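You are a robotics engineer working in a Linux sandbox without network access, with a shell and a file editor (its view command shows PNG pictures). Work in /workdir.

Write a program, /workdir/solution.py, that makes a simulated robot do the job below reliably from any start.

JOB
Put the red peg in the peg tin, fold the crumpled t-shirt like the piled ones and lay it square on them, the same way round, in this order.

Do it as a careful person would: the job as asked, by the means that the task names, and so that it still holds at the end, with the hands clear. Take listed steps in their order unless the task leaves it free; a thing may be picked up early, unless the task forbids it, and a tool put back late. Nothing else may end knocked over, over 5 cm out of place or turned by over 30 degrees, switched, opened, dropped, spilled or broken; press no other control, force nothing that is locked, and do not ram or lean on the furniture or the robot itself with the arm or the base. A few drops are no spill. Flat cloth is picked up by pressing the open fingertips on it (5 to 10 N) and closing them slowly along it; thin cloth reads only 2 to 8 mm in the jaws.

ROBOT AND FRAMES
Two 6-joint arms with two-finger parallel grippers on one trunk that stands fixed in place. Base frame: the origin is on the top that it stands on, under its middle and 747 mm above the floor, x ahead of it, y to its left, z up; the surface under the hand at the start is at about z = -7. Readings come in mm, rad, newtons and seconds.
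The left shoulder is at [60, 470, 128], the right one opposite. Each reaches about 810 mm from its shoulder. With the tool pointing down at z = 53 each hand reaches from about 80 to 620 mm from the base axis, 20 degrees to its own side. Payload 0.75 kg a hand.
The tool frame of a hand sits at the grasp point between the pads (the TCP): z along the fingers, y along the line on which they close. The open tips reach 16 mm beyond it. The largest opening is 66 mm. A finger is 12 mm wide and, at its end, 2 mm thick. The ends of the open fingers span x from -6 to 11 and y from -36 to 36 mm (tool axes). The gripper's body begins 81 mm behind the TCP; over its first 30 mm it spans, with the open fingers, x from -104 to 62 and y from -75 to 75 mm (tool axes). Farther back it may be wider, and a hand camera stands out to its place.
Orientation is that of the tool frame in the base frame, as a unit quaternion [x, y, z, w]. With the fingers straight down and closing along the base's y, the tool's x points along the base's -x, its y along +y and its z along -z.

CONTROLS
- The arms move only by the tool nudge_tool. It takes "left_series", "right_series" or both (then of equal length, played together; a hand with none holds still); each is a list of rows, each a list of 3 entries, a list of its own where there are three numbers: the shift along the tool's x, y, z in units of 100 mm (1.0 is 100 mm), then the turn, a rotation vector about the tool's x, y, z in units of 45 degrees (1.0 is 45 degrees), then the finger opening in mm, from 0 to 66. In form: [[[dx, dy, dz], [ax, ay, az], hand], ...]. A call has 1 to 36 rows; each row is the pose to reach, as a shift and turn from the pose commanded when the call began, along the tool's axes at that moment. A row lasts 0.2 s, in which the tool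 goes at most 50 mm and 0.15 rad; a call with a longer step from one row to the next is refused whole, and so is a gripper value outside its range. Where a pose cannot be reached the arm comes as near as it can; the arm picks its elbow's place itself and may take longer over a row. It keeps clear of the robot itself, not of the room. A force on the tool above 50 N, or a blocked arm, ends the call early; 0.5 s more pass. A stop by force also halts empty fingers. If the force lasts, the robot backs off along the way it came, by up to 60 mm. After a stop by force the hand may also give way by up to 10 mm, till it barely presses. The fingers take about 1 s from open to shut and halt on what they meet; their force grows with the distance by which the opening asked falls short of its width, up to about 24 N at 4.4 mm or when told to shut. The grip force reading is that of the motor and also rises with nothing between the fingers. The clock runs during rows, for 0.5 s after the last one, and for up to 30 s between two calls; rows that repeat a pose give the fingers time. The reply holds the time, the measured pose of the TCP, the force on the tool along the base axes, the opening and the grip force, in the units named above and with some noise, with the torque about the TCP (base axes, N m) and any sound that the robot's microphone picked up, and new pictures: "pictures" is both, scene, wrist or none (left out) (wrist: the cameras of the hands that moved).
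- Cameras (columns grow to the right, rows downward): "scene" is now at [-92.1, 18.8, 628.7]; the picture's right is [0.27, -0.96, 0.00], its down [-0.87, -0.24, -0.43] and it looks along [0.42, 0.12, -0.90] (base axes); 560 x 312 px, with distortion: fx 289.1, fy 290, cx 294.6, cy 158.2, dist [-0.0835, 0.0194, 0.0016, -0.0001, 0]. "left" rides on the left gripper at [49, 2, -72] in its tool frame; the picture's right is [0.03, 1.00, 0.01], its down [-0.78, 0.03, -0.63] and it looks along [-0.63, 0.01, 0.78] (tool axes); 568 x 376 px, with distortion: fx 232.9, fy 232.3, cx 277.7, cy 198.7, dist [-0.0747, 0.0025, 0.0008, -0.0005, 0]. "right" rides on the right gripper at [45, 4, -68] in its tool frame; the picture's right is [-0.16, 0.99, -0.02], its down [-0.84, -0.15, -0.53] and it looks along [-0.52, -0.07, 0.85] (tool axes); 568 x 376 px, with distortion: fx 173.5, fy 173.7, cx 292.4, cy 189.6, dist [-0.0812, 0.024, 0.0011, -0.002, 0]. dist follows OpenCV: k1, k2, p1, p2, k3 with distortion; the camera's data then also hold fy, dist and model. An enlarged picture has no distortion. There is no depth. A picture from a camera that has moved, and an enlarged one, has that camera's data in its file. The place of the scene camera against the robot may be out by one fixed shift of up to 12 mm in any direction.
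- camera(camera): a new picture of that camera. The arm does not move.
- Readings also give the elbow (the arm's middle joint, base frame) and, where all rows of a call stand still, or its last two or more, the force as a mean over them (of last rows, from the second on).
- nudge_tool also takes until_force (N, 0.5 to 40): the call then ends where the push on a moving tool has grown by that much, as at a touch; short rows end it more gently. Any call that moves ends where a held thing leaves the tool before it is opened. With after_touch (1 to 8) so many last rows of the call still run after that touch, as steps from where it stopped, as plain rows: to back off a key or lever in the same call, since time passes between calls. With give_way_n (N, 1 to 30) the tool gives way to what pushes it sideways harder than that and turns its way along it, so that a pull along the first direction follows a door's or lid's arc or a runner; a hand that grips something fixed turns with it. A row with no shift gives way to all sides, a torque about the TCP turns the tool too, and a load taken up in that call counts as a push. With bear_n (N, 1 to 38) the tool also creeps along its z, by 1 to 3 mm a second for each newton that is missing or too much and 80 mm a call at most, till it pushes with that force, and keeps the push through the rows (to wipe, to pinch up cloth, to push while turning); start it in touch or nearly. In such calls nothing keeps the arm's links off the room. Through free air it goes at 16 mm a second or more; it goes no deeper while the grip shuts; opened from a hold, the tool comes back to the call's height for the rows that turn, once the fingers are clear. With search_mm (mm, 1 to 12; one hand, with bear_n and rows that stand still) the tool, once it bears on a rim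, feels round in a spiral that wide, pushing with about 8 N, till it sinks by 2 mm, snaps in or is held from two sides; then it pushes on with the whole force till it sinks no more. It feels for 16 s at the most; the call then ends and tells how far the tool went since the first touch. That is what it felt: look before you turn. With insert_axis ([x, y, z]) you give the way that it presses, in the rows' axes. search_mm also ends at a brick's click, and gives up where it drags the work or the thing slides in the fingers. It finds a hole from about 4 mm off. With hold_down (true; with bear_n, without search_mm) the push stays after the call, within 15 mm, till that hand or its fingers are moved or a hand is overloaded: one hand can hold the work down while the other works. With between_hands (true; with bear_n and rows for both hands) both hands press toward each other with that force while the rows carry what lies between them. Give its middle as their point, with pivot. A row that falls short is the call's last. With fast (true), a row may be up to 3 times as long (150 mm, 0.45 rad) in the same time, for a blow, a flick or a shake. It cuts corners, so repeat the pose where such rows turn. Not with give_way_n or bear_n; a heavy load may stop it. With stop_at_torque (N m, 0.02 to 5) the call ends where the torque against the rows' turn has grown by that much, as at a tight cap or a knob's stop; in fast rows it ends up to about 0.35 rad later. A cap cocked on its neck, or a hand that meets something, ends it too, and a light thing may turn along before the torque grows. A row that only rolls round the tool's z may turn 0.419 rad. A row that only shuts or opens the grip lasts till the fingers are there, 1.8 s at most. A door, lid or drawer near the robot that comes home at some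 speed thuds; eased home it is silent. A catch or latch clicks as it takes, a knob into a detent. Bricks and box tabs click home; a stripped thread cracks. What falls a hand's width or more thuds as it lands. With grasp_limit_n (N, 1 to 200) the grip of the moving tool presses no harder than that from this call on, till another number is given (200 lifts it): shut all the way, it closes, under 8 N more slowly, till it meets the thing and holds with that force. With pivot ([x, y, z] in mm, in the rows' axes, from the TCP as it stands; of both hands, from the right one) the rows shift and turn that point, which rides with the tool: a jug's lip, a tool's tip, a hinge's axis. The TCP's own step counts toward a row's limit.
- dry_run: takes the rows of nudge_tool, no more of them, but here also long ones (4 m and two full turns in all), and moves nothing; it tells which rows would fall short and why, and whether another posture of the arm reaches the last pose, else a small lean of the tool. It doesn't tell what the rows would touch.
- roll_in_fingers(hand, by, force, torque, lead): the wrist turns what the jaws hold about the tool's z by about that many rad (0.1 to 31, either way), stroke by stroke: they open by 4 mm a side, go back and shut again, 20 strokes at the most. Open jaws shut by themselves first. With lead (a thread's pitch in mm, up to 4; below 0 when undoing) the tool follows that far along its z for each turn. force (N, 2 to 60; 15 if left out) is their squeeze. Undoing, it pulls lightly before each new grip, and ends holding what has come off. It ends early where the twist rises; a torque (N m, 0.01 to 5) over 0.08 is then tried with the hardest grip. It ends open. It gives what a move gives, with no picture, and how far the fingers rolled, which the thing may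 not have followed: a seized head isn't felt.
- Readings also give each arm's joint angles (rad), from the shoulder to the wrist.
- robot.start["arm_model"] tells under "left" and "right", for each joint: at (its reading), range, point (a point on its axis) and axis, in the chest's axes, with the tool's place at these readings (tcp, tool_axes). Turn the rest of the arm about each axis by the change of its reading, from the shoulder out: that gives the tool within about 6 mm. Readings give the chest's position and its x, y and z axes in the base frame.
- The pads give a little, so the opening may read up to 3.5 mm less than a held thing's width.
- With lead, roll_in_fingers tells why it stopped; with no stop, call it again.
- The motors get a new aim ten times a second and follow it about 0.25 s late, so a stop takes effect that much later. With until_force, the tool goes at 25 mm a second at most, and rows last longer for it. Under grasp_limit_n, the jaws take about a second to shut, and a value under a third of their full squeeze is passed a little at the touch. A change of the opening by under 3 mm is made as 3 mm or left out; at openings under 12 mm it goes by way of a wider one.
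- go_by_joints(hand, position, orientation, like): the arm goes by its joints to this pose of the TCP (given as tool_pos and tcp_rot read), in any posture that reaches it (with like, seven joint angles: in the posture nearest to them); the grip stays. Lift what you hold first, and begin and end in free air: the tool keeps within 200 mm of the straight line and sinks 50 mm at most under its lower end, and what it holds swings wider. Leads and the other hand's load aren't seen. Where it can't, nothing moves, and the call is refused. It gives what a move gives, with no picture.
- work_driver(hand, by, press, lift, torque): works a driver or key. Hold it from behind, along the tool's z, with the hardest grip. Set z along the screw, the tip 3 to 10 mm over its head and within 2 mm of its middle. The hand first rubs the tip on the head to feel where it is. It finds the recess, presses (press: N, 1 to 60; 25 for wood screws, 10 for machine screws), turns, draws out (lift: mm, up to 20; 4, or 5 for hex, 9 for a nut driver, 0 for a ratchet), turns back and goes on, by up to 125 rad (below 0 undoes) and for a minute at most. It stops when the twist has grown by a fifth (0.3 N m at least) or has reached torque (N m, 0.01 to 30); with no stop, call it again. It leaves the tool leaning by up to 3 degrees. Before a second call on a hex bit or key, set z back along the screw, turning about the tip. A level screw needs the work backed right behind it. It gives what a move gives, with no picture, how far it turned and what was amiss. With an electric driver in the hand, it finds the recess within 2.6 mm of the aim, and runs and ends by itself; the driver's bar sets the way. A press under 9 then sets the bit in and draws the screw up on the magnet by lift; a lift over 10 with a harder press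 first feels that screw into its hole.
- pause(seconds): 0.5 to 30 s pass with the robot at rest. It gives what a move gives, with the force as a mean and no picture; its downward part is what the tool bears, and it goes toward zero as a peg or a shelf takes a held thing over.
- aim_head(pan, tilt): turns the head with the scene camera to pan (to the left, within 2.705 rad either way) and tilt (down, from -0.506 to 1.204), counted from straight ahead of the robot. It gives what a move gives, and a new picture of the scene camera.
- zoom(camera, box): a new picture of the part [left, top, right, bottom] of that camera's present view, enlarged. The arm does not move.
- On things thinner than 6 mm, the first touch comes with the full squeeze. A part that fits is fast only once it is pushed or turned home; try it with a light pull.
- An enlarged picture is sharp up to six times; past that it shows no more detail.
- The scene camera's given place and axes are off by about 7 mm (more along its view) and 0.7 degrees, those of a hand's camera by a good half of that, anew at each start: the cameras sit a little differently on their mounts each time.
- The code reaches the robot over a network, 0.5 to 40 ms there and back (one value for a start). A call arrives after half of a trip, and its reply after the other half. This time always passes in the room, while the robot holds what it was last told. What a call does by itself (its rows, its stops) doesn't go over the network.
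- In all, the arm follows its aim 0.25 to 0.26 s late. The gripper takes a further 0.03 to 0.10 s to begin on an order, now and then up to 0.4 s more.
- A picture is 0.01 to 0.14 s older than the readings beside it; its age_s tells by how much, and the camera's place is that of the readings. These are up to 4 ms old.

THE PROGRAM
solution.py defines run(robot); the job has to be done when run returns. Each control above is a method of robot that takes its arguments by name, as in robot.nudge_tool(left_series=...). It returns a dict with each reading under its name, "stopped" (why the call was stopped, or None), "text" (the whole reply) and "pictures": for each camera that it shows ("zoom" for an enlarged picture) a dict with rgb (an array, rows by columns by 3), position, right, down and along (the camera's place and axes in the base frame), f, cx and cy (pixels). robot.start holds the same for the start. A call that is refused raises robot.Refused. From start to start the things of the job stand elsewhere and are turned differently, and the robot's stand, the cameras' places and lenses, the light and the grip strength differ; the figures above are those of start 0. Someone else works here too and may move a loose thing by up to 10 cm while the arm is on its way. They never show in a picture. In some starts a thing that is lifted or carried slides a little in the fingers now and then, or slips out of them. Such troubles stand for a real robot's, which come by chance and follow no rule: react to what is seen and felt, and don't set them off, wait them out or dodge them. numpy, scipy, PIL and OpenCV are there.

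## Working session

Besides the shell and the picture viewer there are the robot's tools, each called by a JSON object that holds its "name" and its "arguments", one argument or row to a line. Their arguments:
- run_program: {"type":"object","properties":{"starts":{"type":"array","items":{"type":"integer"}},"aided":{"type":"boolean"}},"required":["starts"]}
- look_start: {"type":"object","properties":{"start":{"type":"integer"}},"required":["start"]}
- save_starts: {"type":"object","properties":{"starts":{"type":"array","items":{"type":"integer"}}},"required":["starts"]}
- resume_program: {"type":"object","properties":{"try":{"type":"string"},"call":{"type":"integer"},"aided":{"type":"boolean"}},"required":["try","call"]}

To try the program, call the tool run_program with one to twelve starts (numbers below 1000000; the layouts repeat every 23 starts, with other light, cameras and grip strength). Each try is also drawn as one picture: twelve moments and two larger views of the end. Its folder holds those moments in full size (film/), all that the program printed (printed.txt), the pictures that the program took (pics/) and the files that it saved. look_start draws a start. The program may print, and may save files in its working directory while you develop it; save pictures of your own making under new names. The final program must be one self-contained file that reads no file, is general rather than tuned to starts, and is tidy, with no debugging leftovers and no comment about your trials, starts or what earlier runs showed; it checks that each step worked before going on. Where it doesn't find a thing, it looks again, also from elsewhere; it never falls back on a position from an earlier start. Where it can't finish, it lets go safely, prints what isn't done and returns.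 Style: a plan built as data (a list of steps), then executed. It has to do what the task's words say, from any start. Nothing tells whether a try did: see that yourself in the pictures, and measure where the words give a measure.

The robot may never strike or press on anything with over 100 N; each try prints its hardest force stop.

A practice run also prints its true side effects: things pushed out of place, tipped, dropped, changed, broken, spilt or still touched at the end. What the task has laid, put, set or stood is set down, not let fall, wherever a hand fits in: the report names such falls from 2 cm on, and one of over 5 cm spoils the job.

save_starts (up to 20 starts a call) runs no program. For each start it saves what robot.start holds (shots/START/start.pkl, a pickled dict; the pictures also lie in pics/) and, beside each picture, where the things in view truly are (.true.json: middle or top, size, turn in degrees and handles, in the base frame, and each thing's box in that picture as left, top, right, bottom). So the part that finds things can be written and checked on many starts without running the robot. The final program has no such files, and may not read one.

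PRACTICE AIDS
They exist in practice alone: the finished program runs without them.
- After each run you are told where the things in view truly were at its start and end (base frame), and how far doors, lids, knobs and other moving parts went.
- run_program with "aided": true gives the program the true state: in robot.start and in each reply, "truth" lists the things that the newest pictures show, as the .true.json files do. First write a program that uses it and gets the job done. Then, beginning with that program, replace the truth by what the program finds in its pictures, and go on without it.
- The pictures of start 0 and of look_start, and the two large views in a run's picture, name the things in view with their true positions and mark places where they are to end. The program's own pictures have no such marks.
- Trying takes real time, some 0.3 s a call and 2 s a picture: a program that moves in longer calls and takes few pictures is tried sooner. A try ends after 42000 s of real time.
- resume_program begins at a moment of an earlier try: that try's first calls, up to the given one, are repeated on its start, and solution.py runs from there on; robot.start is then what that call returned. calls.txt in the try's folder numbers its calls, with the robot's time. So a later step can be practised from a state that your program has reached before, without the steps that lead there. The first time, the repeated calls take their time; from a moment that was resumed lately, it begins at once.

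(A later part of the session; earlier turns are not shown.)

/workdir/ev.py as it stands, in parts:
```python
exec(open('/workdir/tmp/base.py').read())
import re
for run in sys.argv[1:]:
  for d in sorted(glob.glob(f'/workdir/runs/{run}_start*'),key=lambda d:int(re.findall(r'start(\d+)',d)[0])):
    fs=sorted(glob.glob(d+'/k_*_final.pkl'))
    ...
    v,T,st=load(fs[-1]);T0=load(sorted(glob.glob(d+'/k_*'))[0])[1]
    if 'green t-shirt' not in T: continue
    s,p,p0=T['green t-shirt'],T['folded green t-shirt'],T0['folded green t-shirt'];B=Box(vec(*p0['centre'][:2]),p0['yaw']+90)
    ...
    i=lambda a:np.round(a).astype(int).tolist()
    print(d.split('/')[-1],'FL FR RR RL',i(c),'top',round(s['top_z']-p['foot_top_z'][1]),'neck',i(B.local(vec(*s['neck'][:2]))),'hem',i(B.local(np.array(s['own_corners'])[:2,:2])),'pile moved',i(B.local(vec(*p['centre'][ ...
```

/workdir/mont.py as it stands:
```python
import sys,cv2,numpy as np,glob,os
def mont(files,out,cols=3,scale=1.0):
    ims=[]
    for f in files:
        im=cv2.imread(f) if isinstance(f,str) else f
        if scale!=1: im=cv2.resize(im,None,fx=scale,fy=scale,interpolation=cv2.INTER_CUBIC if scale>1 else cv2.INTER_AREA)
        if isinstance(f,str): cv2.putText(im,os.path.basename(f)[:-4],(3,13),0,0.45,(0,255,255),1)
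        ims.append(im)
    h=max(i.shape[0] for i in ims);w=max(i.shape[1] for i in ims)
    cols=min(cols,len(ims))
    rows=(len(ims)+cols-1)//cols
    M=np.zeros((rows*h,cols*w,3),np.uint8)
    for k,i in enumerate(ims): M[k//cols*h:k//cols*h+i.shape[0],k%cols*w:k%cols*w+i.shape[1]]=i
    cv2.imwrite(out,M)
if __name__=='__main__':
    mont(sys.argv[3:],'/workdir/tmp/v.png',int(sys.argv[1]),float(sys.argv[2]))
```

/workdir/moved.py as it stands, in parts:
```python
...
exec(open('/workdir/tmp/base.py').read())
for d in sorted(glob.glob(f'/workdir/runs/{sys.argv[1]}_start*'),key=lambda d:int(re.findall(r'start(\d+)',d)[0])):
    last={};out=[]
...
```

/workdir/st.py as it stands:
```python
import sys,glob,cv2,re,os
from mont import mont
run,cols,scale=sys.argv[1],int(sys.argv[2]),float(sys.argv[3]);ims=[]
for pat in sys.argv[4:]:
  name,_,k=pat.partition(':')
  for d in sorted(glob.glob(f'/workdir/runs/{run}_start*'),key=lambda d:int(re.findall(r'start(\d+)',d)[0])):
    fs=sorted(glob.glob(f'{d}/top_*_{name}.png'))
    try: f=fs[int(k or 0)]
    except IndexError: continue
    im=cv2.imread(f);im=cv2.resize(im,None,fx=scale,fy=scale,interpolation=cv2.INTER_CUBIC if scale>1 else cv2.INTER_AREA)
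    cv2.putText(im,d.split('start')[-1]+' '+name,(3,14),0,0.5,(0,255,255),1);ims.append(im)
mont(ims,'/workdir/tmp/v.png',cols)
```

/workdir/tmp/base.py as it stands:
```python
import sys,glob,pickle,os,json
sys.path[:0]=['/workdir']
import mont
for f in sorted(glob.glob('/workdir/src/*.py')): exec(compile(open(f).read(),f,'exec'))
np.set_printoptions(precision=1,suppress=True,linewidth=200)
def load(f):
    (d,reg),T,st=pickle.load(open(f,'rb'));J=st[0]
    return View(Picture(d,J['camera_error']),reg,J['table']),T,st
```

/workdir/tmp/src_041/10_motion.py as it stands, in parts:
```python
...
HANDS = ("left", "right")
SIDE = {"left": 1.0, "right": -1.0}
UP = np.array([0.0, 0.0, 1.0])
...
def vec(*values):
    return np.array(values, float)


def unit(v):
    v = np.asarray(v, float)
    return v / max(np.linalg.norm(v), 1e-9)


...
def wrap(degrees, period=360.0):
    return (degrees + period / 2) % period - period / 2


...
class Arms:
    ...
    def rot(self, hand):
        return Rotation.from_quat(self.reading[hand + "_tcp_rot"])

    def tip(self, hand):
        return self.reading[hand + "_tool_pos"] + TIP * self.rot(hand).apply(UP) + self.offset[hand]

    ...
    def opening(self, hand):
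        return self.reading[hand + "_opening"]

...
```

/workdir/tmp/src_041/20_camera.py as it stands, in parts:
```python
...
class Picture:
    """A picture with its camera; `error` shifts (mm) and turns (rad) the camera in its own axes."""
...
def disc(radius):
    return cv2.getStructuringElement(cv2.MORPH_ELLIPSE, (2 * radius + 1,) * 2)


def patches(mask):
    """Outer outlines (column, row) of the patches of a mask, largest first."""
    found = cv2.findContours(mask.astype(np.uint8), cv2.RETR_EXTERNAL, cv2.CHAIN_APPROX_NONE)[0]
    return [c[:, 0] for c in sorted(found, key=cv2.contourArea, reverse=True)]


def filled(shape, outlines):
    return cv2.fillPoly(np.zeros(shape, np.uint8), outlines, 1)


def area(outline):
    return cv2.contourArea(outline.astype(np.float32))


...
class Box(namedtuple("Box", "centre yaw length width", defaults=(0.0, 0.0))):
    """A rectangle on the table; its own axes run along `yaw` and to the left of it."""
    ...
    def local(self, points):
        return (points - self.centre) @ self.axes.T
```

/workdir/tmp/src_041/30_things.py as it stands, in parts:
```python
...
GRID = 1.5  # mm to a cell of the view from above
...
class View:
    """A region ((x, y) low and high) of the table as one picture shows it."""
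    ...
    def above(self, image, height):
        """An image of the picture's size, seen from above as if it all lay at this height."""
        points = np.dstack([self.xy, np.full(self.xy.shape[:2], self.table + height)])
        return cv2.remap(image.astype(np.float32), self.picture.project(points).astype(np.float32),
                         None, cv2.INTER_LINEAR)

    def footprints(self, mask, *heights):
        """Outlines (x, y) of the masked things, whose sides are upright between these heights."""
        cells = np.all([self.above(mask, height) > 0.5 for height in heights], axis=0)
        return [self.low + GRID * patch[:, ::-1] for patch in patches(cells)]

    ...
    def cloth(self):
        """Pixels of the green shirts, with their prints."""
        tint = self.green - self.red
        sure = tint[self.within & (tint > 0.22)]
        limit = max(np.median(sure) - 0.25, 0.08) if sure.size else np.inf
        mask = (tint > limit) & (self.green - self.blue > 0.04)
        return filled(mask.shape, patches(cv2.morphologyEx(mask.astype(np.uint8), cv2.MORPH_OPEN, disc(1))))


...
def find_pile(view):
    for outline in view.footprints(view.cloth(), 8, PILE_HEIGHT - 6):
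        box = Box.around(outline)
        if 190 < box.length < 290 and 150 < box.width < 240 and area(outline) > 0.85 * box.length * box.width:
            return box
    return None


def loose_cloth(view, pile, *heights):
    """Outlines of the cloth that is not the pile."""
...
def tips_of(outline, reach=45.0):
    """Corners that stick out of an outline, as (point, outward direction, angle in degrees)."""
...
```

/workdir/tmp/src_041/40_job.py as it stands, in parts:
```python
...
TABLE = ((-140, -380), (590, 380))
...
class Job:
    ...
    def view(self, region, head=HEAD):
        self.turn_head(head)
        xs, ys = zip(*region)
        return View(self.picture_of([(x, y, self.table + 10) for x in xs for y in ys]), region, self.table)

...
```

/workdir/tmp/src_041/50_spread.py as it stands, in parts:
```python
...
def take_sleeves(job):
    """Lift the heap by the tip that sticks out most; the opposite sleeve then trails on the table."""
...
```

View /workdir/tmp/v.png

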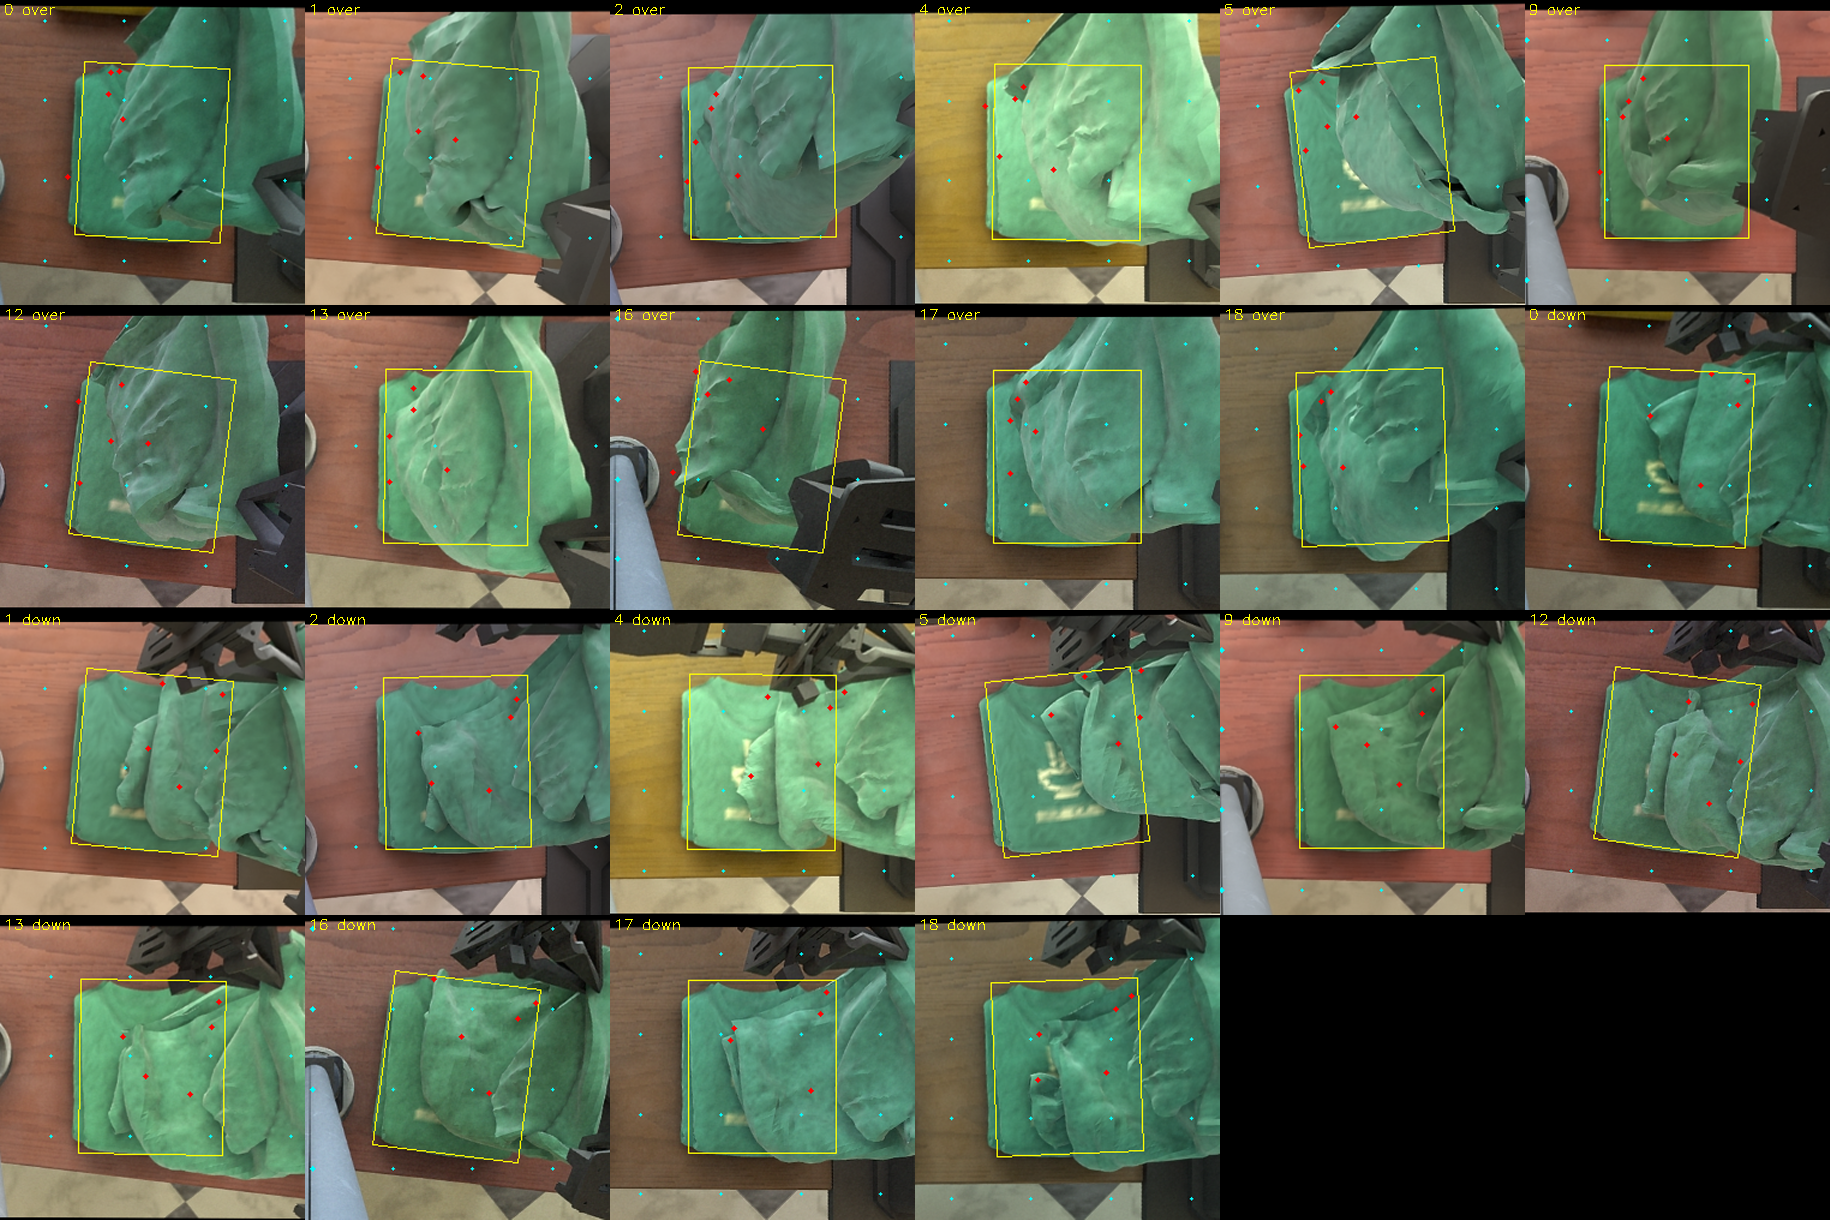

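```bash
cd /workdir && cat > ev2.py <<'E'
exec(open('/workdir/tmp/base.py').read())
import re
i=lambda a:str(np.round(a).astype(int).tolist()).replace(' ','')
for name in sys.argv[2:]:
  print(name,'(hemL hemR slvR slvL neck)')
  for d in sorted(glob.glob(f'/workdir/runs/{sys.argv[1]}_start*'),key=lambda d:int(re.findall(r'start(\d+)',d)[0])):
    fs=sorted(glob.glob(d+f'/k_*_{name}.pkl'))
    if not fs: continue
    _,T,st=pickle.load(open(fs[-1],'rb'));s=T['green t-shirt'];P=np.array(s['own_corners']+[s['neck']]);z=st[0]['table']
    B=Box(*st[0]['shirt'][1]);ex=''
    if name in('over','down','laid','final'):
        B=Box(*st[0]['pile'][1]);z+=41
    for h in HANDS:
        t=st[3][h+'_tool_pos']+16*Rotation.from_quat(st[3][h+'_tcp_rot']).apply(UP)+st[2][h]
        if abs(t[1])<420: ex+=' '+h[0]+i(np.r_[B.local(t[:2]),t[2]-z])+str(st[3][h+'_opening'])
    print(d.split('start')[-1],i(np.c_[B.local(P[:,:2]),P[:,2]-z]),'top',round(s['top_z']-z),ex)
E
python3 ev2.py 041 fold_in_half lay_on_pile over down
```

```text
fold_in_half (hemL hemR slvR slvL neck)
0 [[-236,123,33],[-242,-140,8],[66,-184,5],[103,157,23],[163,3,3]] top 33 
1 [[-192,121,8],[-204,-148,14],[59,-210,3],[48,229,9],[151,15,4]] top 29 
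2 [[-222,136,14],[-206,-131,9],[53,-191,7],[91,201,7],[145,-46,1]] top 37 
4 [[-197,140,25],[-210,-128,10],[59,-214,8],[59,236,8],[146,6,7]] top 37 
5 [[-215,107,17],[-203,-153,15],[69,-210,3],[54,127,7],[156,-14,2]] top 38 
9 [[-213,128,11],[-209,-144,11],[30,-191,1],[107,186,5],[150,-66,1]] top 37 
12 [[-207,115,8],[-209,-129,13],[39,-239,9],[85,114,29],[147,-22,2]] top 42 
13 [[-207,156,11],[-215,-140,16],[29,-186,21],[119,181,1],[159,-52,0]] top 38 
16 [[-204,119,11],[-185,-133,16],[114,-195,5],[36,257,2],[166,45,3]] top 39 
17 [[-242,135,23],[-214,-113,10],[-26,-184,0],[99,192,2],[148,-58,0]] top 29 
18 [[-138,56,5],[-103,-198,9],[132,-233,46],[73,181,1],[197,-35,17]] top 53 
lay_on_pile (hemL hemR slvR slvL neck)
0 [[164,163,2],[180,-130,2],[104,-166,2],[141,156,33],[214,20,5]] top 33 
1 [[139,119,1],[164,-144,6],[85,-214,1],[85,171,1],[195,-2,21]] top 42 
2 [[180,126,6],[184,-136,0],[112,-203,0],[109,162,0],[218,-6,7]] top 30 
4 [[183,157,3],[163,-134,3],[112,-224,8],[130,200,3],[214,-9,18]] top 44 
5 [[128,122,2],[108,-139,2],[104,-158,1],[126,135,19],[197,-5,4]] top 42 
9 [[176,139,7],[170,-153,1],[153,-149,18],[107,165,1],[216,-12,7]] top 37 
12 [[137,139,0],[153,-99,12],[124,-216,3],[139,141,37],[206,2,20]] top 42 
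13 [[178,130,0],[163,-138,0],[85,-177,-1],[109,160,-1],[222,-3,2]] top 29 
16 [[172,157,2],[183,-63,4],[76,-187,2],[101,179,2],[208,-8,21]] top 36 
17 [[172,130,0],[144,-154,0],[131,-137,16],[104,144,-1],[211,-17,10]] top 49 
18 [[194,159,2],[162,-117,1],[79,-204,1],[129,227,4],[211,-14,9]] top 32 
over (hemL hemR slvR slvL neck)
0 [[69,59,236],[97,57,97],[38,39,7],[-37,104,191],[99,46,258]] top 335  l[61,68,293]6.5 r[-90,55,313]6.2
1 [[22,51,270],[93,79,80],[15,3,10],[-27,97,200],[90,51,240]] top 320  l[53,71,293]7.0 r[-93,52,303]5.2
2 [[55,62,247],[14,83,35],[-29,32,3],[-35,95,188],[73,56,205]] top 334  l[61,71,296]4.5 r[-94,53,320]3.8
4 [[66,66,237],[56,103,79],[-22,17,7],[-6,85,187],[82,55,224]] top 330  l[49,65,286]5.8 r[-94,55,316]6.5
5 [[39,53,259],[87,83,93],[47,15,10],[11,82,257],[94,53,253]] top 329  l[55,69,285]6.5 r[-90,54,308]4.6
9 [[64,61,237],[45,68,42],[18,13,2],[-25,96,177],[92,43,225]] top 326  l[64,66,292]4.7 r[-88,53,311]3.5
12 [[13,53,254],[57,100,74],[16,7,9],[-43,85,184],[84,49,232]] top 329  l[61,73,291]5.9 r[-99,52,310]7.0
13 [[57,55,246],[25,85,43],[-16,11,4],[-32,84,175],[84,55,212]] top 328  l[55,72,285]5.9 r[-92,56,303]7.3
16 [[69,77,233],[96,97,61],[34,3,8],[-34,108,192],[91,53,226]] top 311  l[51,70,288]4.5 r[-83,53,300]3.6
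17 [[72,61,251],[45,71,34],[32,39,0],[-21,70,180],[94,51,214]] top 320  l[58,72,294]4.8 r[-93,48,306]6.7
18 [[72,61,231],[31,89,45],[-11,36,8],[-9,86,184],[83,49,188]] top 326  l[62,67,285]5.0 r[-85,47,307]5.0
down (hemL hemR slvR slvL neck)
0 [[69,-73,124],[107,-37,3],[50,36,3],[-34,-31,71],[100,-83,151]] top 219  l[53,-57,179]6.5 r[-91,-67,197]6.2
1 [[21,-79,156],[99,-5,8],[17,7,1],[-28,-37,76],[92,-81,129]] top 205  l[50,-56,176]7.0 r[-97,-71,186]5.2
2 [[55,-68,138],[38,48,1],[-26,33,2],[-36,-39,71],[77,-75,100]] top 220  l[65,-51,183]4.5 r[-93,-74,207]3.8
4 [[69,-84,115],[81,-6,15],[-18,14,3],[-1,-70,58],[88,-102,111]] top 197  l[37,-79,151]5.8 r[-94,-90,183]6.5
5 [[45,-96,127],[104,-33,2],[61,14,2],[15,-67,122],[104,-104,126]] top 197  l[49,-75,155]6.5 r[-88,-91,177]4.6
9 [[61,-62,124],[45,46,5],[22,6,2],[-28,-34,63],[91,-76,114]] top 214  l[61,-56,179]4.7 r[-89,-72,200]3.5
12 [[10,-78,141],[76,-5,24],[9,3,0],[-47,-46,67],[84,-85,121]] top 217  l[58,-56,176]5.2 r[-100,-68,198]7.0
13 [[52,-73,138],[37,37,21],[-12,8,2],[-34,-48,59],[83,-82,108]] top 213  l[57,-53,174]5.9 r[-95,-70,190]7.3
16 [[70,-67,100],[106,43,14],[38,0,4],[-27,-43,49],[93,-87,95]] top 171  l[46,-74,154]4.5 r[-84,-88,164]3.6
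17 [[67,-73,129],[49,35,7],[33,39,0],[-29,-62,60],[94,-81,99]] top 208  l[60,-54,174]4.8 r[-92,-73,193]6.7
18 [[70,-64,121],[43,33,13],[-15,38,10],[-8,-49,67],[86,-83,84]] top 212  l[64,-53,171]5.0 r[-86,-74,194]5.0
```

```bash
cd /workdir && cat > tmp/t1.py <<'E'
exec(open('/workdir/tmp/base.py').read())
import re
for d in sorted(glob.glob('runs/041_start*')+glob.glob('runs/039_start*'),key=lambda d:int(re.findall(r'start(\d+)',d)[0])):
    fs=sorted(glob.glob(d+'/k_*take_sleeves.pkl'))
    if not fs: continue
    v,T,st=load(fs[0]);heap=loose_cloth(v,Box(*st[0]['pile'][1]),8)[0];m=heap.mean(0);c=np.array(T['green t-shirt']['own_corners'][3][:2])
    print(d[5:],round(area(heap)),[('*'*int(np.linalg.norm(t.point-c)<30))+'%d/%d/%d'%(np.linalg.norm(t.point-m),20*t.outward@unit((350,0)-m),t.angle) for t in tips_of(heap)])
E
python3 tmp/t1.py; tail -5 runs/041_start6/log.txt | cut -c1-300;  python3 st.py 041 6 0.6 take_sleeves:0; cp tmp/v.png tmp/v1.png; python3 st.py 041 6 0.9 take_sleeves:1
```

```text
041_start0 33282 ['138/18/94', '127/-18/96', '114/-19/106', '107/9/110', '99/0/129']
039_start0 33196 ['139/18/94', '127/-18/99', '114/-19/105', '108/8/110', '101/0/129']
041_start1 33649 ['138/16/91', '129/-15/93', '117/-19/108', '106/4/117', '102/-3/129']
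039_start1 33580 ['138/16/90', '129/-15/95', '115/-19/108', '107/5/116']
041_start2 34903 ['132/-18/76', '137/18/100', '121/-12/104', '105/18/119']
039_start2 34896 ['133/-18/76', '122/-11/100', '138/18/101', '106/18/120']
041_start4 35511 ['135/-19/73', '141/18/97', '121/-12/104', '109/18/120']
041_start5 33810 ['129/-18/91', '138/19/96', '115/-19/105', '108/7/113', '102/0/128']
039_start5 33757 ['129/-18/92', '139/18/94', '115/-19/105', '108/7/115', '102/2/129']
041_start6 33290 ['39/-9/8', '74/-6/60', '156/-18/73', '*80/0/74', '117/18/95', '136/-11/106', '118/-7/128']
039_start8 33921 ['128/-19/88', '137/19/98', '120/-16/105', '109/15/113']
041_start9 34508 ['132/-19/76', '138/19/97', '122/-13/100', '106/18/120']
039_start9 34438 ['132/-19/75', '136/19/97', '124/-12/103', '104/18/117']
041_start12 33957 ['130/-18/86', '139/19/98', '119/-19/107', '108/11/116']
039_start12 34074 ['130/-18/82', '138/18/100', '117/-19/107', '108/10/118']
041_start13 33919 ['132/-19/72', '136/19/96', '105/18/97', '121/-14/103']
039_start13 33912 ['134/-19/73', '102/16/89', '134/19/99', '122/-14/104']
041_start16 35247 ['133/-19/78', '139/19/100', '122/-16/102', '109/16/118']
041_start17 33916 ['138/19/93', '128/-19/95', '116/-19/105', '108/12/107']
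039_start17 33985 ['127/-19/99', '138/19/102', '118/-18/104', '107/13/110', '102/2/128']
041_start18 32852 ['129/-18/90', '137/19/94', '117/-19/104', '108/9/115', '100/2/126']
039_start18 32777 ['126/-19/91', '137/18/97', '115/-19/105', '107/11/107', '100/2/129']
039_start19 34236 ['133/-19/80', '138/19/93', '118/-18/107', '108/14/110']
== survey: resume at call 54 t=65.5 real=61
   shirt take_sleeves [[155, 204, -2], [99, 240, -2], [63, 262, 2], [229, 167, -2], [84, 304, -2]] 0.24 70.0
#56 t=69.4 pinch>hover l[137 332  98] o40.0 F[ 2 -1  3] ['left hand out of reach, approached as far as the arm can: row 16 (row 16: joint 6 at its end (1 is at the shou']
TROUBLE take_sleeves a hand did not get to its place
== trouble: resume at call 57 t=70.5 real=65
```

View /workdir/tmp/v1.png

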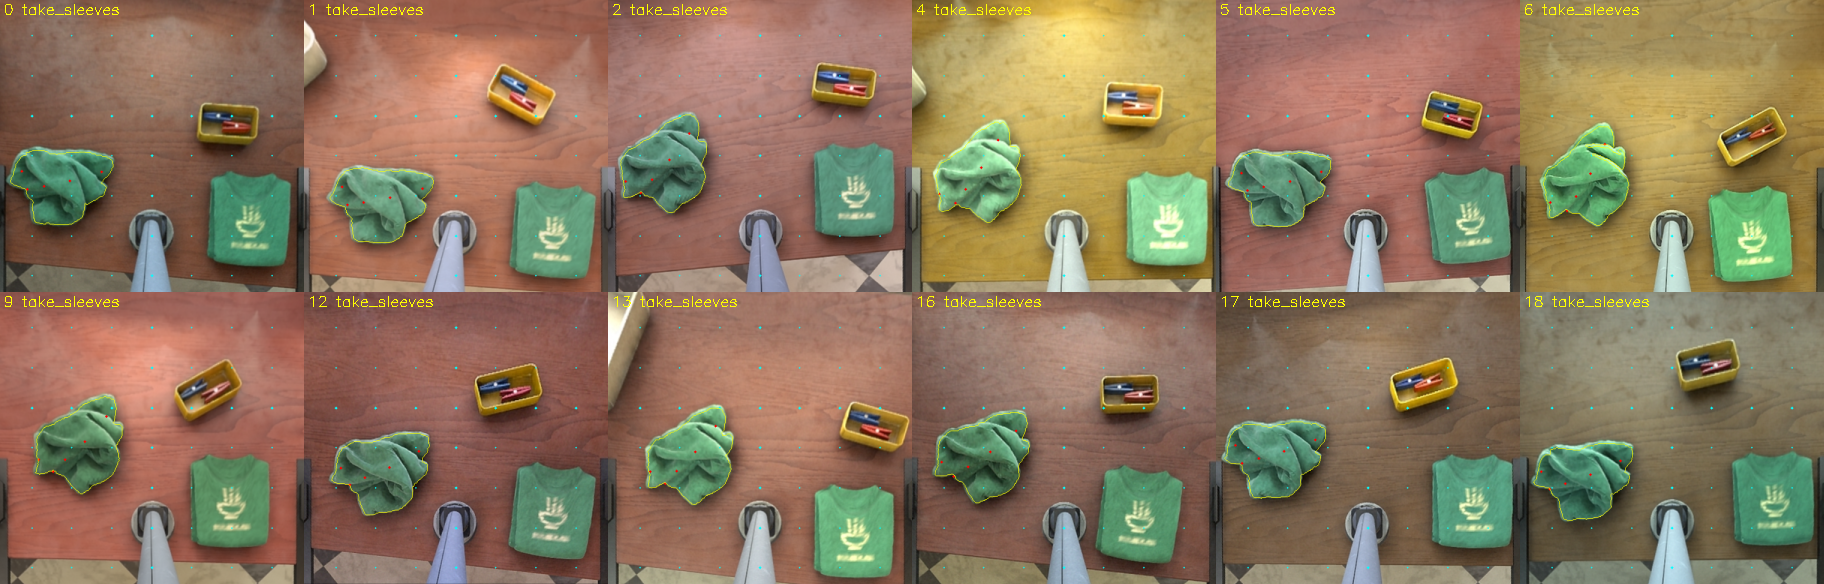

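```bash
cd /workdir && cat > tmp/t2.py <<'E'
exec(open('/workdir/tmp/base.py').read())
ims=[]
fs=[glob.glob(f'runs/{r}_start{s}/k_*_{n}.pkl')[0] for r,s,n in [('041',6,'take_sleeves')]]+[sorted(glob.glob(f'runs/040_start{s}/k_*_fold_side.pkl'))[0] for s in (4,18,19,17,9,0,16)]
for f in fs:
    v,T,st=load(f);a=v.green-v.red;b=v.green-v.blue
    H=np.histogram2d(b.ravel(),a.ravel(),bins=(200,220),range=((-0.6,1.4),(-1.1,1.1)))[0];H=(np.log1p(H)*40).clip(0,255).astype('uint8')[::-1]
    H=cv2.resize(cv2.applyColorMap(H,cv2.COLORMAP_INFERNO),None,fx=2,fy=1.3);cv2.line(H,(220,0),(220,400),(255,255,255));cv2.line(H,(0,182),(440,182),(255,255,255))
    im=v.picture.rgb[:,:,::-1].copy();cv2.polylines(im,patches(v.cloth()),True,(0,0,255));im=cv2.resize(im,(440,245))
    ims.append(np.vstack([im,H]))
mont.mont(ims,'tmp/v.png',4)
E
python3 tmp/t2.py
```

```text
(no output)
```

View /workdir/tmp/v.png

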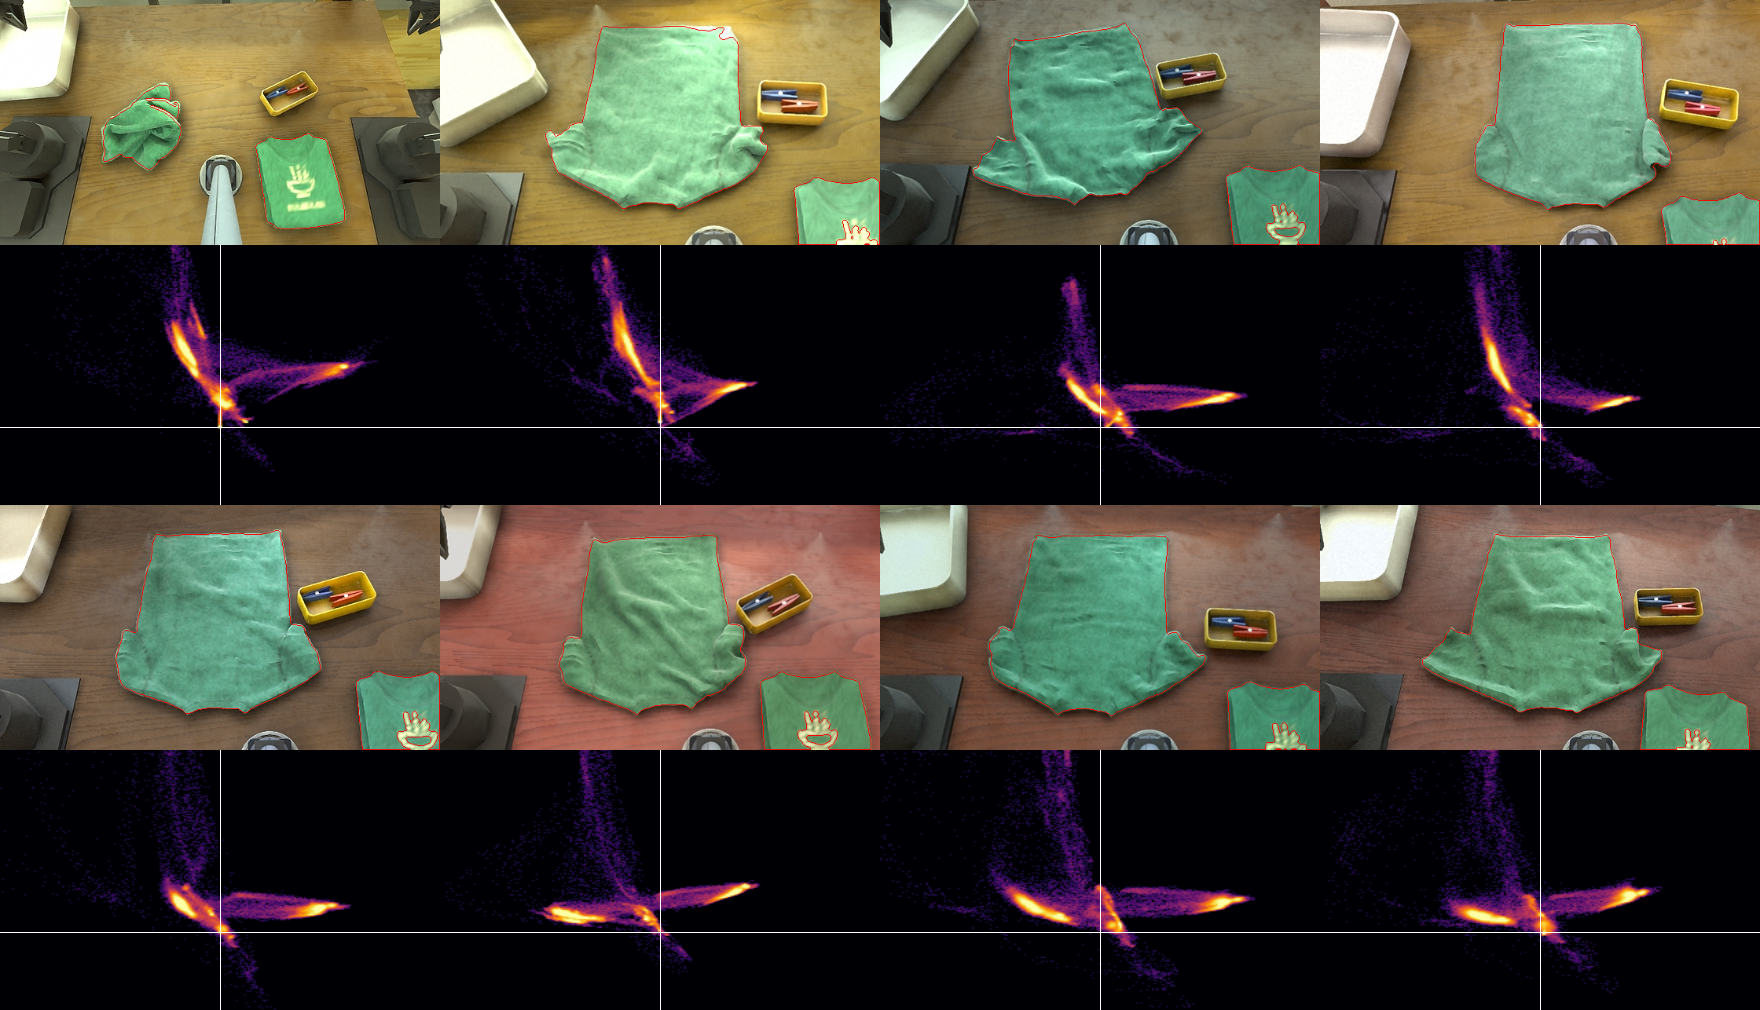

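```bash
cd /workdir && python3 - <<'E'
s=open('src/30_things.py').read()
s=s.replace("limit = max(np.median(sure) - 0.25, 0.08) if sure.size else np.inf","limit = 0.5 * np.median(sure) - 0.09 if sure.size else np.inf")
s=s.replace("mask = (tint > limit) &","mask = (tint > max(limit, 0.08)) &")
open('src/30_things.py','w').write(s)
E
cat > tmp/t1.py <<'E'
exec(open('/workdir/tmp/base.py').read())
import re
R=[]
for d in sorted(glob.glob('runs/041_start*')+glob.glob('runs/039_start*')+glob.glob('runs/038_start*'),key=lambda d:int(re.findall(r'start(\d+)',d)[0])):
    fs=sorted(glob.glob(d+'/k_*take_sleeves.pkl'))
    if not fs: continue
    v,T,st=load(fs[0]);p=find_pile(v);o=loose_cloth(v,p,8);heap=o[0];m=heap.mean(0);t=T['folded green t-shirt'];B=Box(vec(*t['centre'][:2]),t['yaw']+90)
    print(d[5:],[round(area(x)) for x in o],sorted([round(np.linalg.norm(t.point-m)+20*t.outward@unit((350,0)-m)) for t in tips_of(heap)])[::-1],B.local(p.centre),round(wrap(p.yaw-B.yaw,180),1),vec(*p[2:]))
for f in sorted(glob.glob('shots/*/start.pkl'),key=lambda f:int(f.split('/')[1])):
    v=View(Picture(pickle.load(open(f,'rb'))['pictures']['scene']),TABLE,-5);print(f.split('/')[1],[round(area(x),-2) for x in v.footprints(v.cloth(),8) if area(x)>300],end='; ')
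E
python3 tmp/t1.py
```

```text
041_start0 [35370] [159, 117, 117, 98] [-1.   0.7] -0.5 [219.9 184.7]
039_start0 [35407] [161, 118, 118, 97] [-0.4  0.2] -0.2 [221.  184.9]
041_start1 [34122] [157, 114, 112, 98] [-0.5  1.8] -0.1 [218.7 184.4]
039_start1 [34094] [158, 116, 109, 98] [-0.6  2.4] -0.2 [218.8 184.4]
041_start2 [35614] [158, 127, 115, 112] [2.6 0.3] -0.2 [215.8 181.5]
039_start2 [35667] [159, 128, 115, 111] [1.9 0.5] -0.1 [214.1 181.5]
041_start4 [36075] [160, 128, 117, 109] [ 0.6 -7. ] 1.0 [222. 186.]
041_start5 [34546] [160, 118, 111, 104, 98] [3.6 4.7] 0.6 [218.3 183.3]
039_start5 [34595] [159, 118, 114, 104, 98] [4.7 5.3] 0.2 [219.3 184.2]
041_start6 [35994] [159, 130, 119, 112, 103] [1.4 1.1] 0.2 [222.9 184.6]
039_start8 [34983] [160, 125, 108, 104] [3.5 0.9] -0.5 [217. 182.]
041_start9 [35134] [158, 127, 113, 110, 105] [2.5 1.5] 0.0 [216. 180.]
039_start9 [34986] [157, 126, 114, 110] [3.2 1.5] 0.0 [214.5 180. ]
041_start12 [34400] [159, 120, 111, 98] [3.8 3.4] 0.2 [217.8 183.6]
039_start12 [34424] [159, 121, 112, 99] [3.  3.3] -0.1 [216.9 183.4]
041_start13 [35048] [157, 126, 116, 107, 106] [4.2 2.6] 0.1 [217.1 181.8]
039_start13 [35068] [158, 124, 113, 107] [5.1 1.9] 0.4 [218.8 182.2]
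041_start16 [36254] [161, 129, 115, 113, 107] [-1.7 -0.7] -0.4 [219.3 184.9]
041_start17 [35523] [160, 119, 109, 100] [2.2 1.1] 0.5 [219.5 188.5]
039_start17 [35582] [162, 121, 110, 100] [2.2 1.1] 0.5 [219.3 188.3]
041_start18 [35457] [160, 117, 116, 99] [ 3.7 -1.3] -0.3 [218.5 187.9]
039_start18 [35282] [159, 118, 110, 100] [ 5.  -2.5] -0.1 [221.1 188.5]
039_start19 [34793] [159, 121, 117, 100] [4.5 5.7] 0.3 [219. 182.]
0 [36500.0, 36000.0]; 1 [42300.0, 34200.0]; 2 [43100.0, 36100.0]; 3 [40600.0, 34000.0]; 4 [42300.0, 35200.0]; 5 [34000.0, 24800.0]; 6 [43600.0, 36800.0]; 7 [41200.0, 34200.0]; 8 [42800.0, 35600.0]; 9 [40900.0, 34700.0]; 10 [41000.0, 34800.0]; 11 [39900.0, 33300.0]; 12 [41400.0, 33700.0]; 13 [41400.0, 34900.0]; 14 [42700.0, 36300.0]; 15 [42800.0, 35700.0]; 16 [36800.0, 21800.0]; 17 [37000.0, 15600.0]; 18 [42500.0, 35300.0]; 19 [41400.0, 34400.0]; 20 [42000.0, 35100.0]; 21 [40500.0, 34100.0]; 22 [39400.0, 34800.0]; 23 [40200.0, 33300.0]; 24 [45200.0, 37700.0]; 25 [42000.0, 35500.0]; 46 [41200.0, 33800.0]; 47 [34800.0, 34500.0]; 100 [43700.0, 35200.0]; 101 [40400.0, 36200.0]; 102 [41900.0, 34500.0]; 103 [41100.0, 35300.0]; 104 [42300.0, 35500.0]; 105 [35400.0, 31700.0]; 106 [44300.0, 36700.0]; 107 [40100.0, 34000.0]; 108 [41400.0, 35200.0]; 109 [42800.0, 36200.0]; 110 [41300.0, 34700.0]; 111 [43600.0, 35600.0]; 
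```

```bash
cd /workdir && cat > tmp/t3.py <<'E'
exec(open('/workdir/tmp/base.py').read())
for name in ('take_sleeves','over','down','laid','final'):
  for h in HANDS:
    R=[]
    for d in glob.glob('runs/041_start*'):
        fs=sorted(glob.glob(d+f'/k_*_{name}.pkl'))
        if not fs: continue
        _,T,st=pickle.load(open(fs[-1],'rb'));q=Rotation.from_quat(st[3][h+'_tcp_rot'])
        t=st[3][h+'_tool_pos']+16*q.apply(UP)+st[2][h];a=st[1][h]
        R.append(np.r_[np.linalg.norm((t-(60,SIDE[h]*470,0))[:2]),t-a[0],np.degrees((q*a[1].inv()).as_rotvec())])
    R=np.array(R);print(name,h,np.median(R,0),R.std(0))
E
python3 tmp/t3.py; for s in 2 9 4; do grep "lay_by_hem>carry" runs/041_start$s/log.txt; done; grep "lay_by_hem>carry" runs/040_start0/log.txt
```

```text
take_sleeves left [567.6  -2.5  -1.    2.7  -0.2  -0.   -0. ] [89.   2.5  2.   1.2  0.3  0.2  0.2]
take_sleeves right [242.9   0.9   0.6  -3.6   1.3  -0.1   0.2] [1.8 1.7 1.9 2.7 0.4 0.4 0.2]
over left [638.8  -6.4  -4.  -18.6   1.6  -0.2  -1. ] [20.6  5.1  2.6  3.9  0.5  0.7  0.4]
over right [315.4   1.6  -3.7  -8.1   0.3  -1.7  -0.1] [26.9  3.4  2.8  3.4  0.5  0.4  0.5]
down left [764.8  -6.6   0.2 -15.8   1.6  -0.6  -0.9] [21.8  7.9  2.3  3.4  0.5  0.6  0.7]
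down right [210.5   2.4   1.1  -9.    1.1  -1.9  -0.1] [32.1  3.1  2.2  4.7  0.6  0.4  0.3]
laid left [643.9  -0.8  -2.   -9.4   0.5  -0.4  -0.3] [20.5  3.9  1.6  4.3  0.5  0.5  0.5]
laid right [327.8   5.3  -4.   -5.3   0.3  -1.5  -0.2] [24.4  3.5  2.5  2.2  0.6  0.3  0.2]
final left [243.9   1.7  -1.7  -3.8  -0.5  -0.2  -0. ] [2.3 2.2 1.8 2.1 0.4 0.5 0.3]
final right [238.2  -3.6  -0.   -7.8   1.3   0.3   0.1] [2.5 2.6 1.2 5.7 0.5 0.2 0.2]
#76 t=112.8 lay_by_hem>carry l[309 226 466] o2.9 F[ 1  2 -4] r[309  -4 464] o3.8 F[ 1 -2 -5] 
#77 t=118.1 lay_by_hem>carry l[138 210  13] o2.6 F[2 0 5] r[135 -17  14] o3.8 F[0 0 2] 
#75 t=120.5 lay_by_hem>carry l[311 263 467] o2.0 F[ 1  2 -6] r[313  39 459] o3.9 F[ 0 -1 -6] 
#76 t=125.8 lay_by_hem>carry l[138 232  12] o2.0 F[ 2 -2  4] r[137   8  18] o3.9 F[1 2 3] 
#75 t=111.9 lay_by_hem>carry l[299 188 464] o4.3 F[3 0 2] r[320 -36 456] o2.5 F[ 3  2 -1] 
#76 t=117.0 lay_by_hem>carry l[136 204   8] o4.0 F[ 2 -2  4] r[136 -19  11] o2.5 F[0 2 3] 
#76 t=115.5 lay_by_hem>carry l[ 75 240 469] o3.4 F[ 2 -1  7] r[ 70  -9 459] o3.6 F[1 9 9] 
#77 t=119.4 lay_by_hem>carry l[522 237   5] o3.1 F[-12   4   0] r[526  -6  10] o3.4 F[-9 -9  2] 
```

```bash
cd /workdir && cat > tmp/t4.py <<'E'
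exec(open('/workdir/tmp/base.py').read())
import re
def print_of(view,outline):
    inside=cv2.erode(filled(view.xy.shape[:2],[np.round((outline-view.low)/GRID).astype(np.int32)[:,::-1]]),disc(10))>0
    tint=view.above(view.red-view.blue,10);light=view.above(view.red,10)
    a=tint-np.median(tint[inside]);b=light-np.median(light[inside])
    return inside,a,b
ims=[]
for name,run in (('fold_in_half','041'),('lay_on_pile','041'),('lay_by_hem','041')):
  for s in (0,1,4,5,13,16,17,18):
    v,T,st=load(sorted(glob.glob(f'runs/{run}_start{s}/k_*_{name}.pkl'))[0]);o=loose_cloth(v,Box(*st[0]['pile'][1]),5)[0]
    ins,a,b=print_of(v,o);m=ins&(a>0.12)&(b>0.2)
    print(name,s,int(m.sum()*GRID**2),np.percentile(a[ins],(90,97,99.5))*100,end=' | ')
    im=np.dstack([ins*60+a*ins*500]*3).clip(0,255).astype('uint8');im[m]=(0,0,255);ims.append(cv2.resize(im[::-1,::-1],None,fx=.55,fy=.55,interpolation=cv2.INTER_AREA))
mont.mont(ims,'tmp/v.png',8)
E
python3 tmp/t4.py; grep -n "pinch" tmp/src_039/50_spread.py
```

```text
fold_in_half 0 6000 [ 8.8 35.6 51.4] | fold_in_half 1 5046 [ 8.2 28.9 39.6] | fold_in_half 4 4965 [ 4.4 17.6 24.3] | fold_in_half 5 5334 [ 6.1 29.3 37.7] | fold_in_half 13 5474 [ 5.4 25.9 33.8] | fold_in_half 16 4988 [ 8.3 23.2 35.1] | fold_in_half 17 5267 [ 6.1 32.6 47.3] | fold_in_half 18 5424 [ 8.5 35.8 45.4] | lay_on_pile 0 5325 [13.  46.  52.9] | lay_on_pile 1 4896 [10.  32.9 38.3] | lay_on_pile 4 4623 [ 5.9 21.6 26.8] | lay_on_pile 5 4583 [12.6 33.4 38.9] | lay_on_pile 13 5181 [ 9.  31.3 35.8] | lay_on_pile 16 4556 [10.1 32.9 39.6] | lay_on_pile 17 4914 [ 8.6 41.5 49.9] | lay_on_pile 18 5163 [ 7.5 40.6 48.2] | lay_by_hem 0 0 [ 4.9  7.2 10.4] | lay_by_hem 1 0 [ 4.7  7.3 11.2] | lay_by_hem 4 0 [3.2 5.8 7.9] | lay_by_hem 5 63 [ 3.6  7.1 10.8] | lay_by_hem 13 0 [4.1 6.9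 9.3] | lay_by_hem 16 0 [3.4 5.1 7.5] | lay_by_hem 17 0 [ 5.1  7.6 10.7] | lay_by_hem 18 1914 [ 6.4 11.3 14.6] | 61:    job.pinch({"left": level_grip(job, "left", tip.point - 25 * tip.outward, heading(tip.outward), 40)})
70:    job.pinch({"right": level_grip(job, "right", spot, np.clip(heading(-tip.outward), 20, 90), 40)})
91:    job.pinch({h: level_grip(job, h, Box(corners[h], yaw).point(-14, -SIDE[h] * 21), yaw, 38) for h in HANDS})
```

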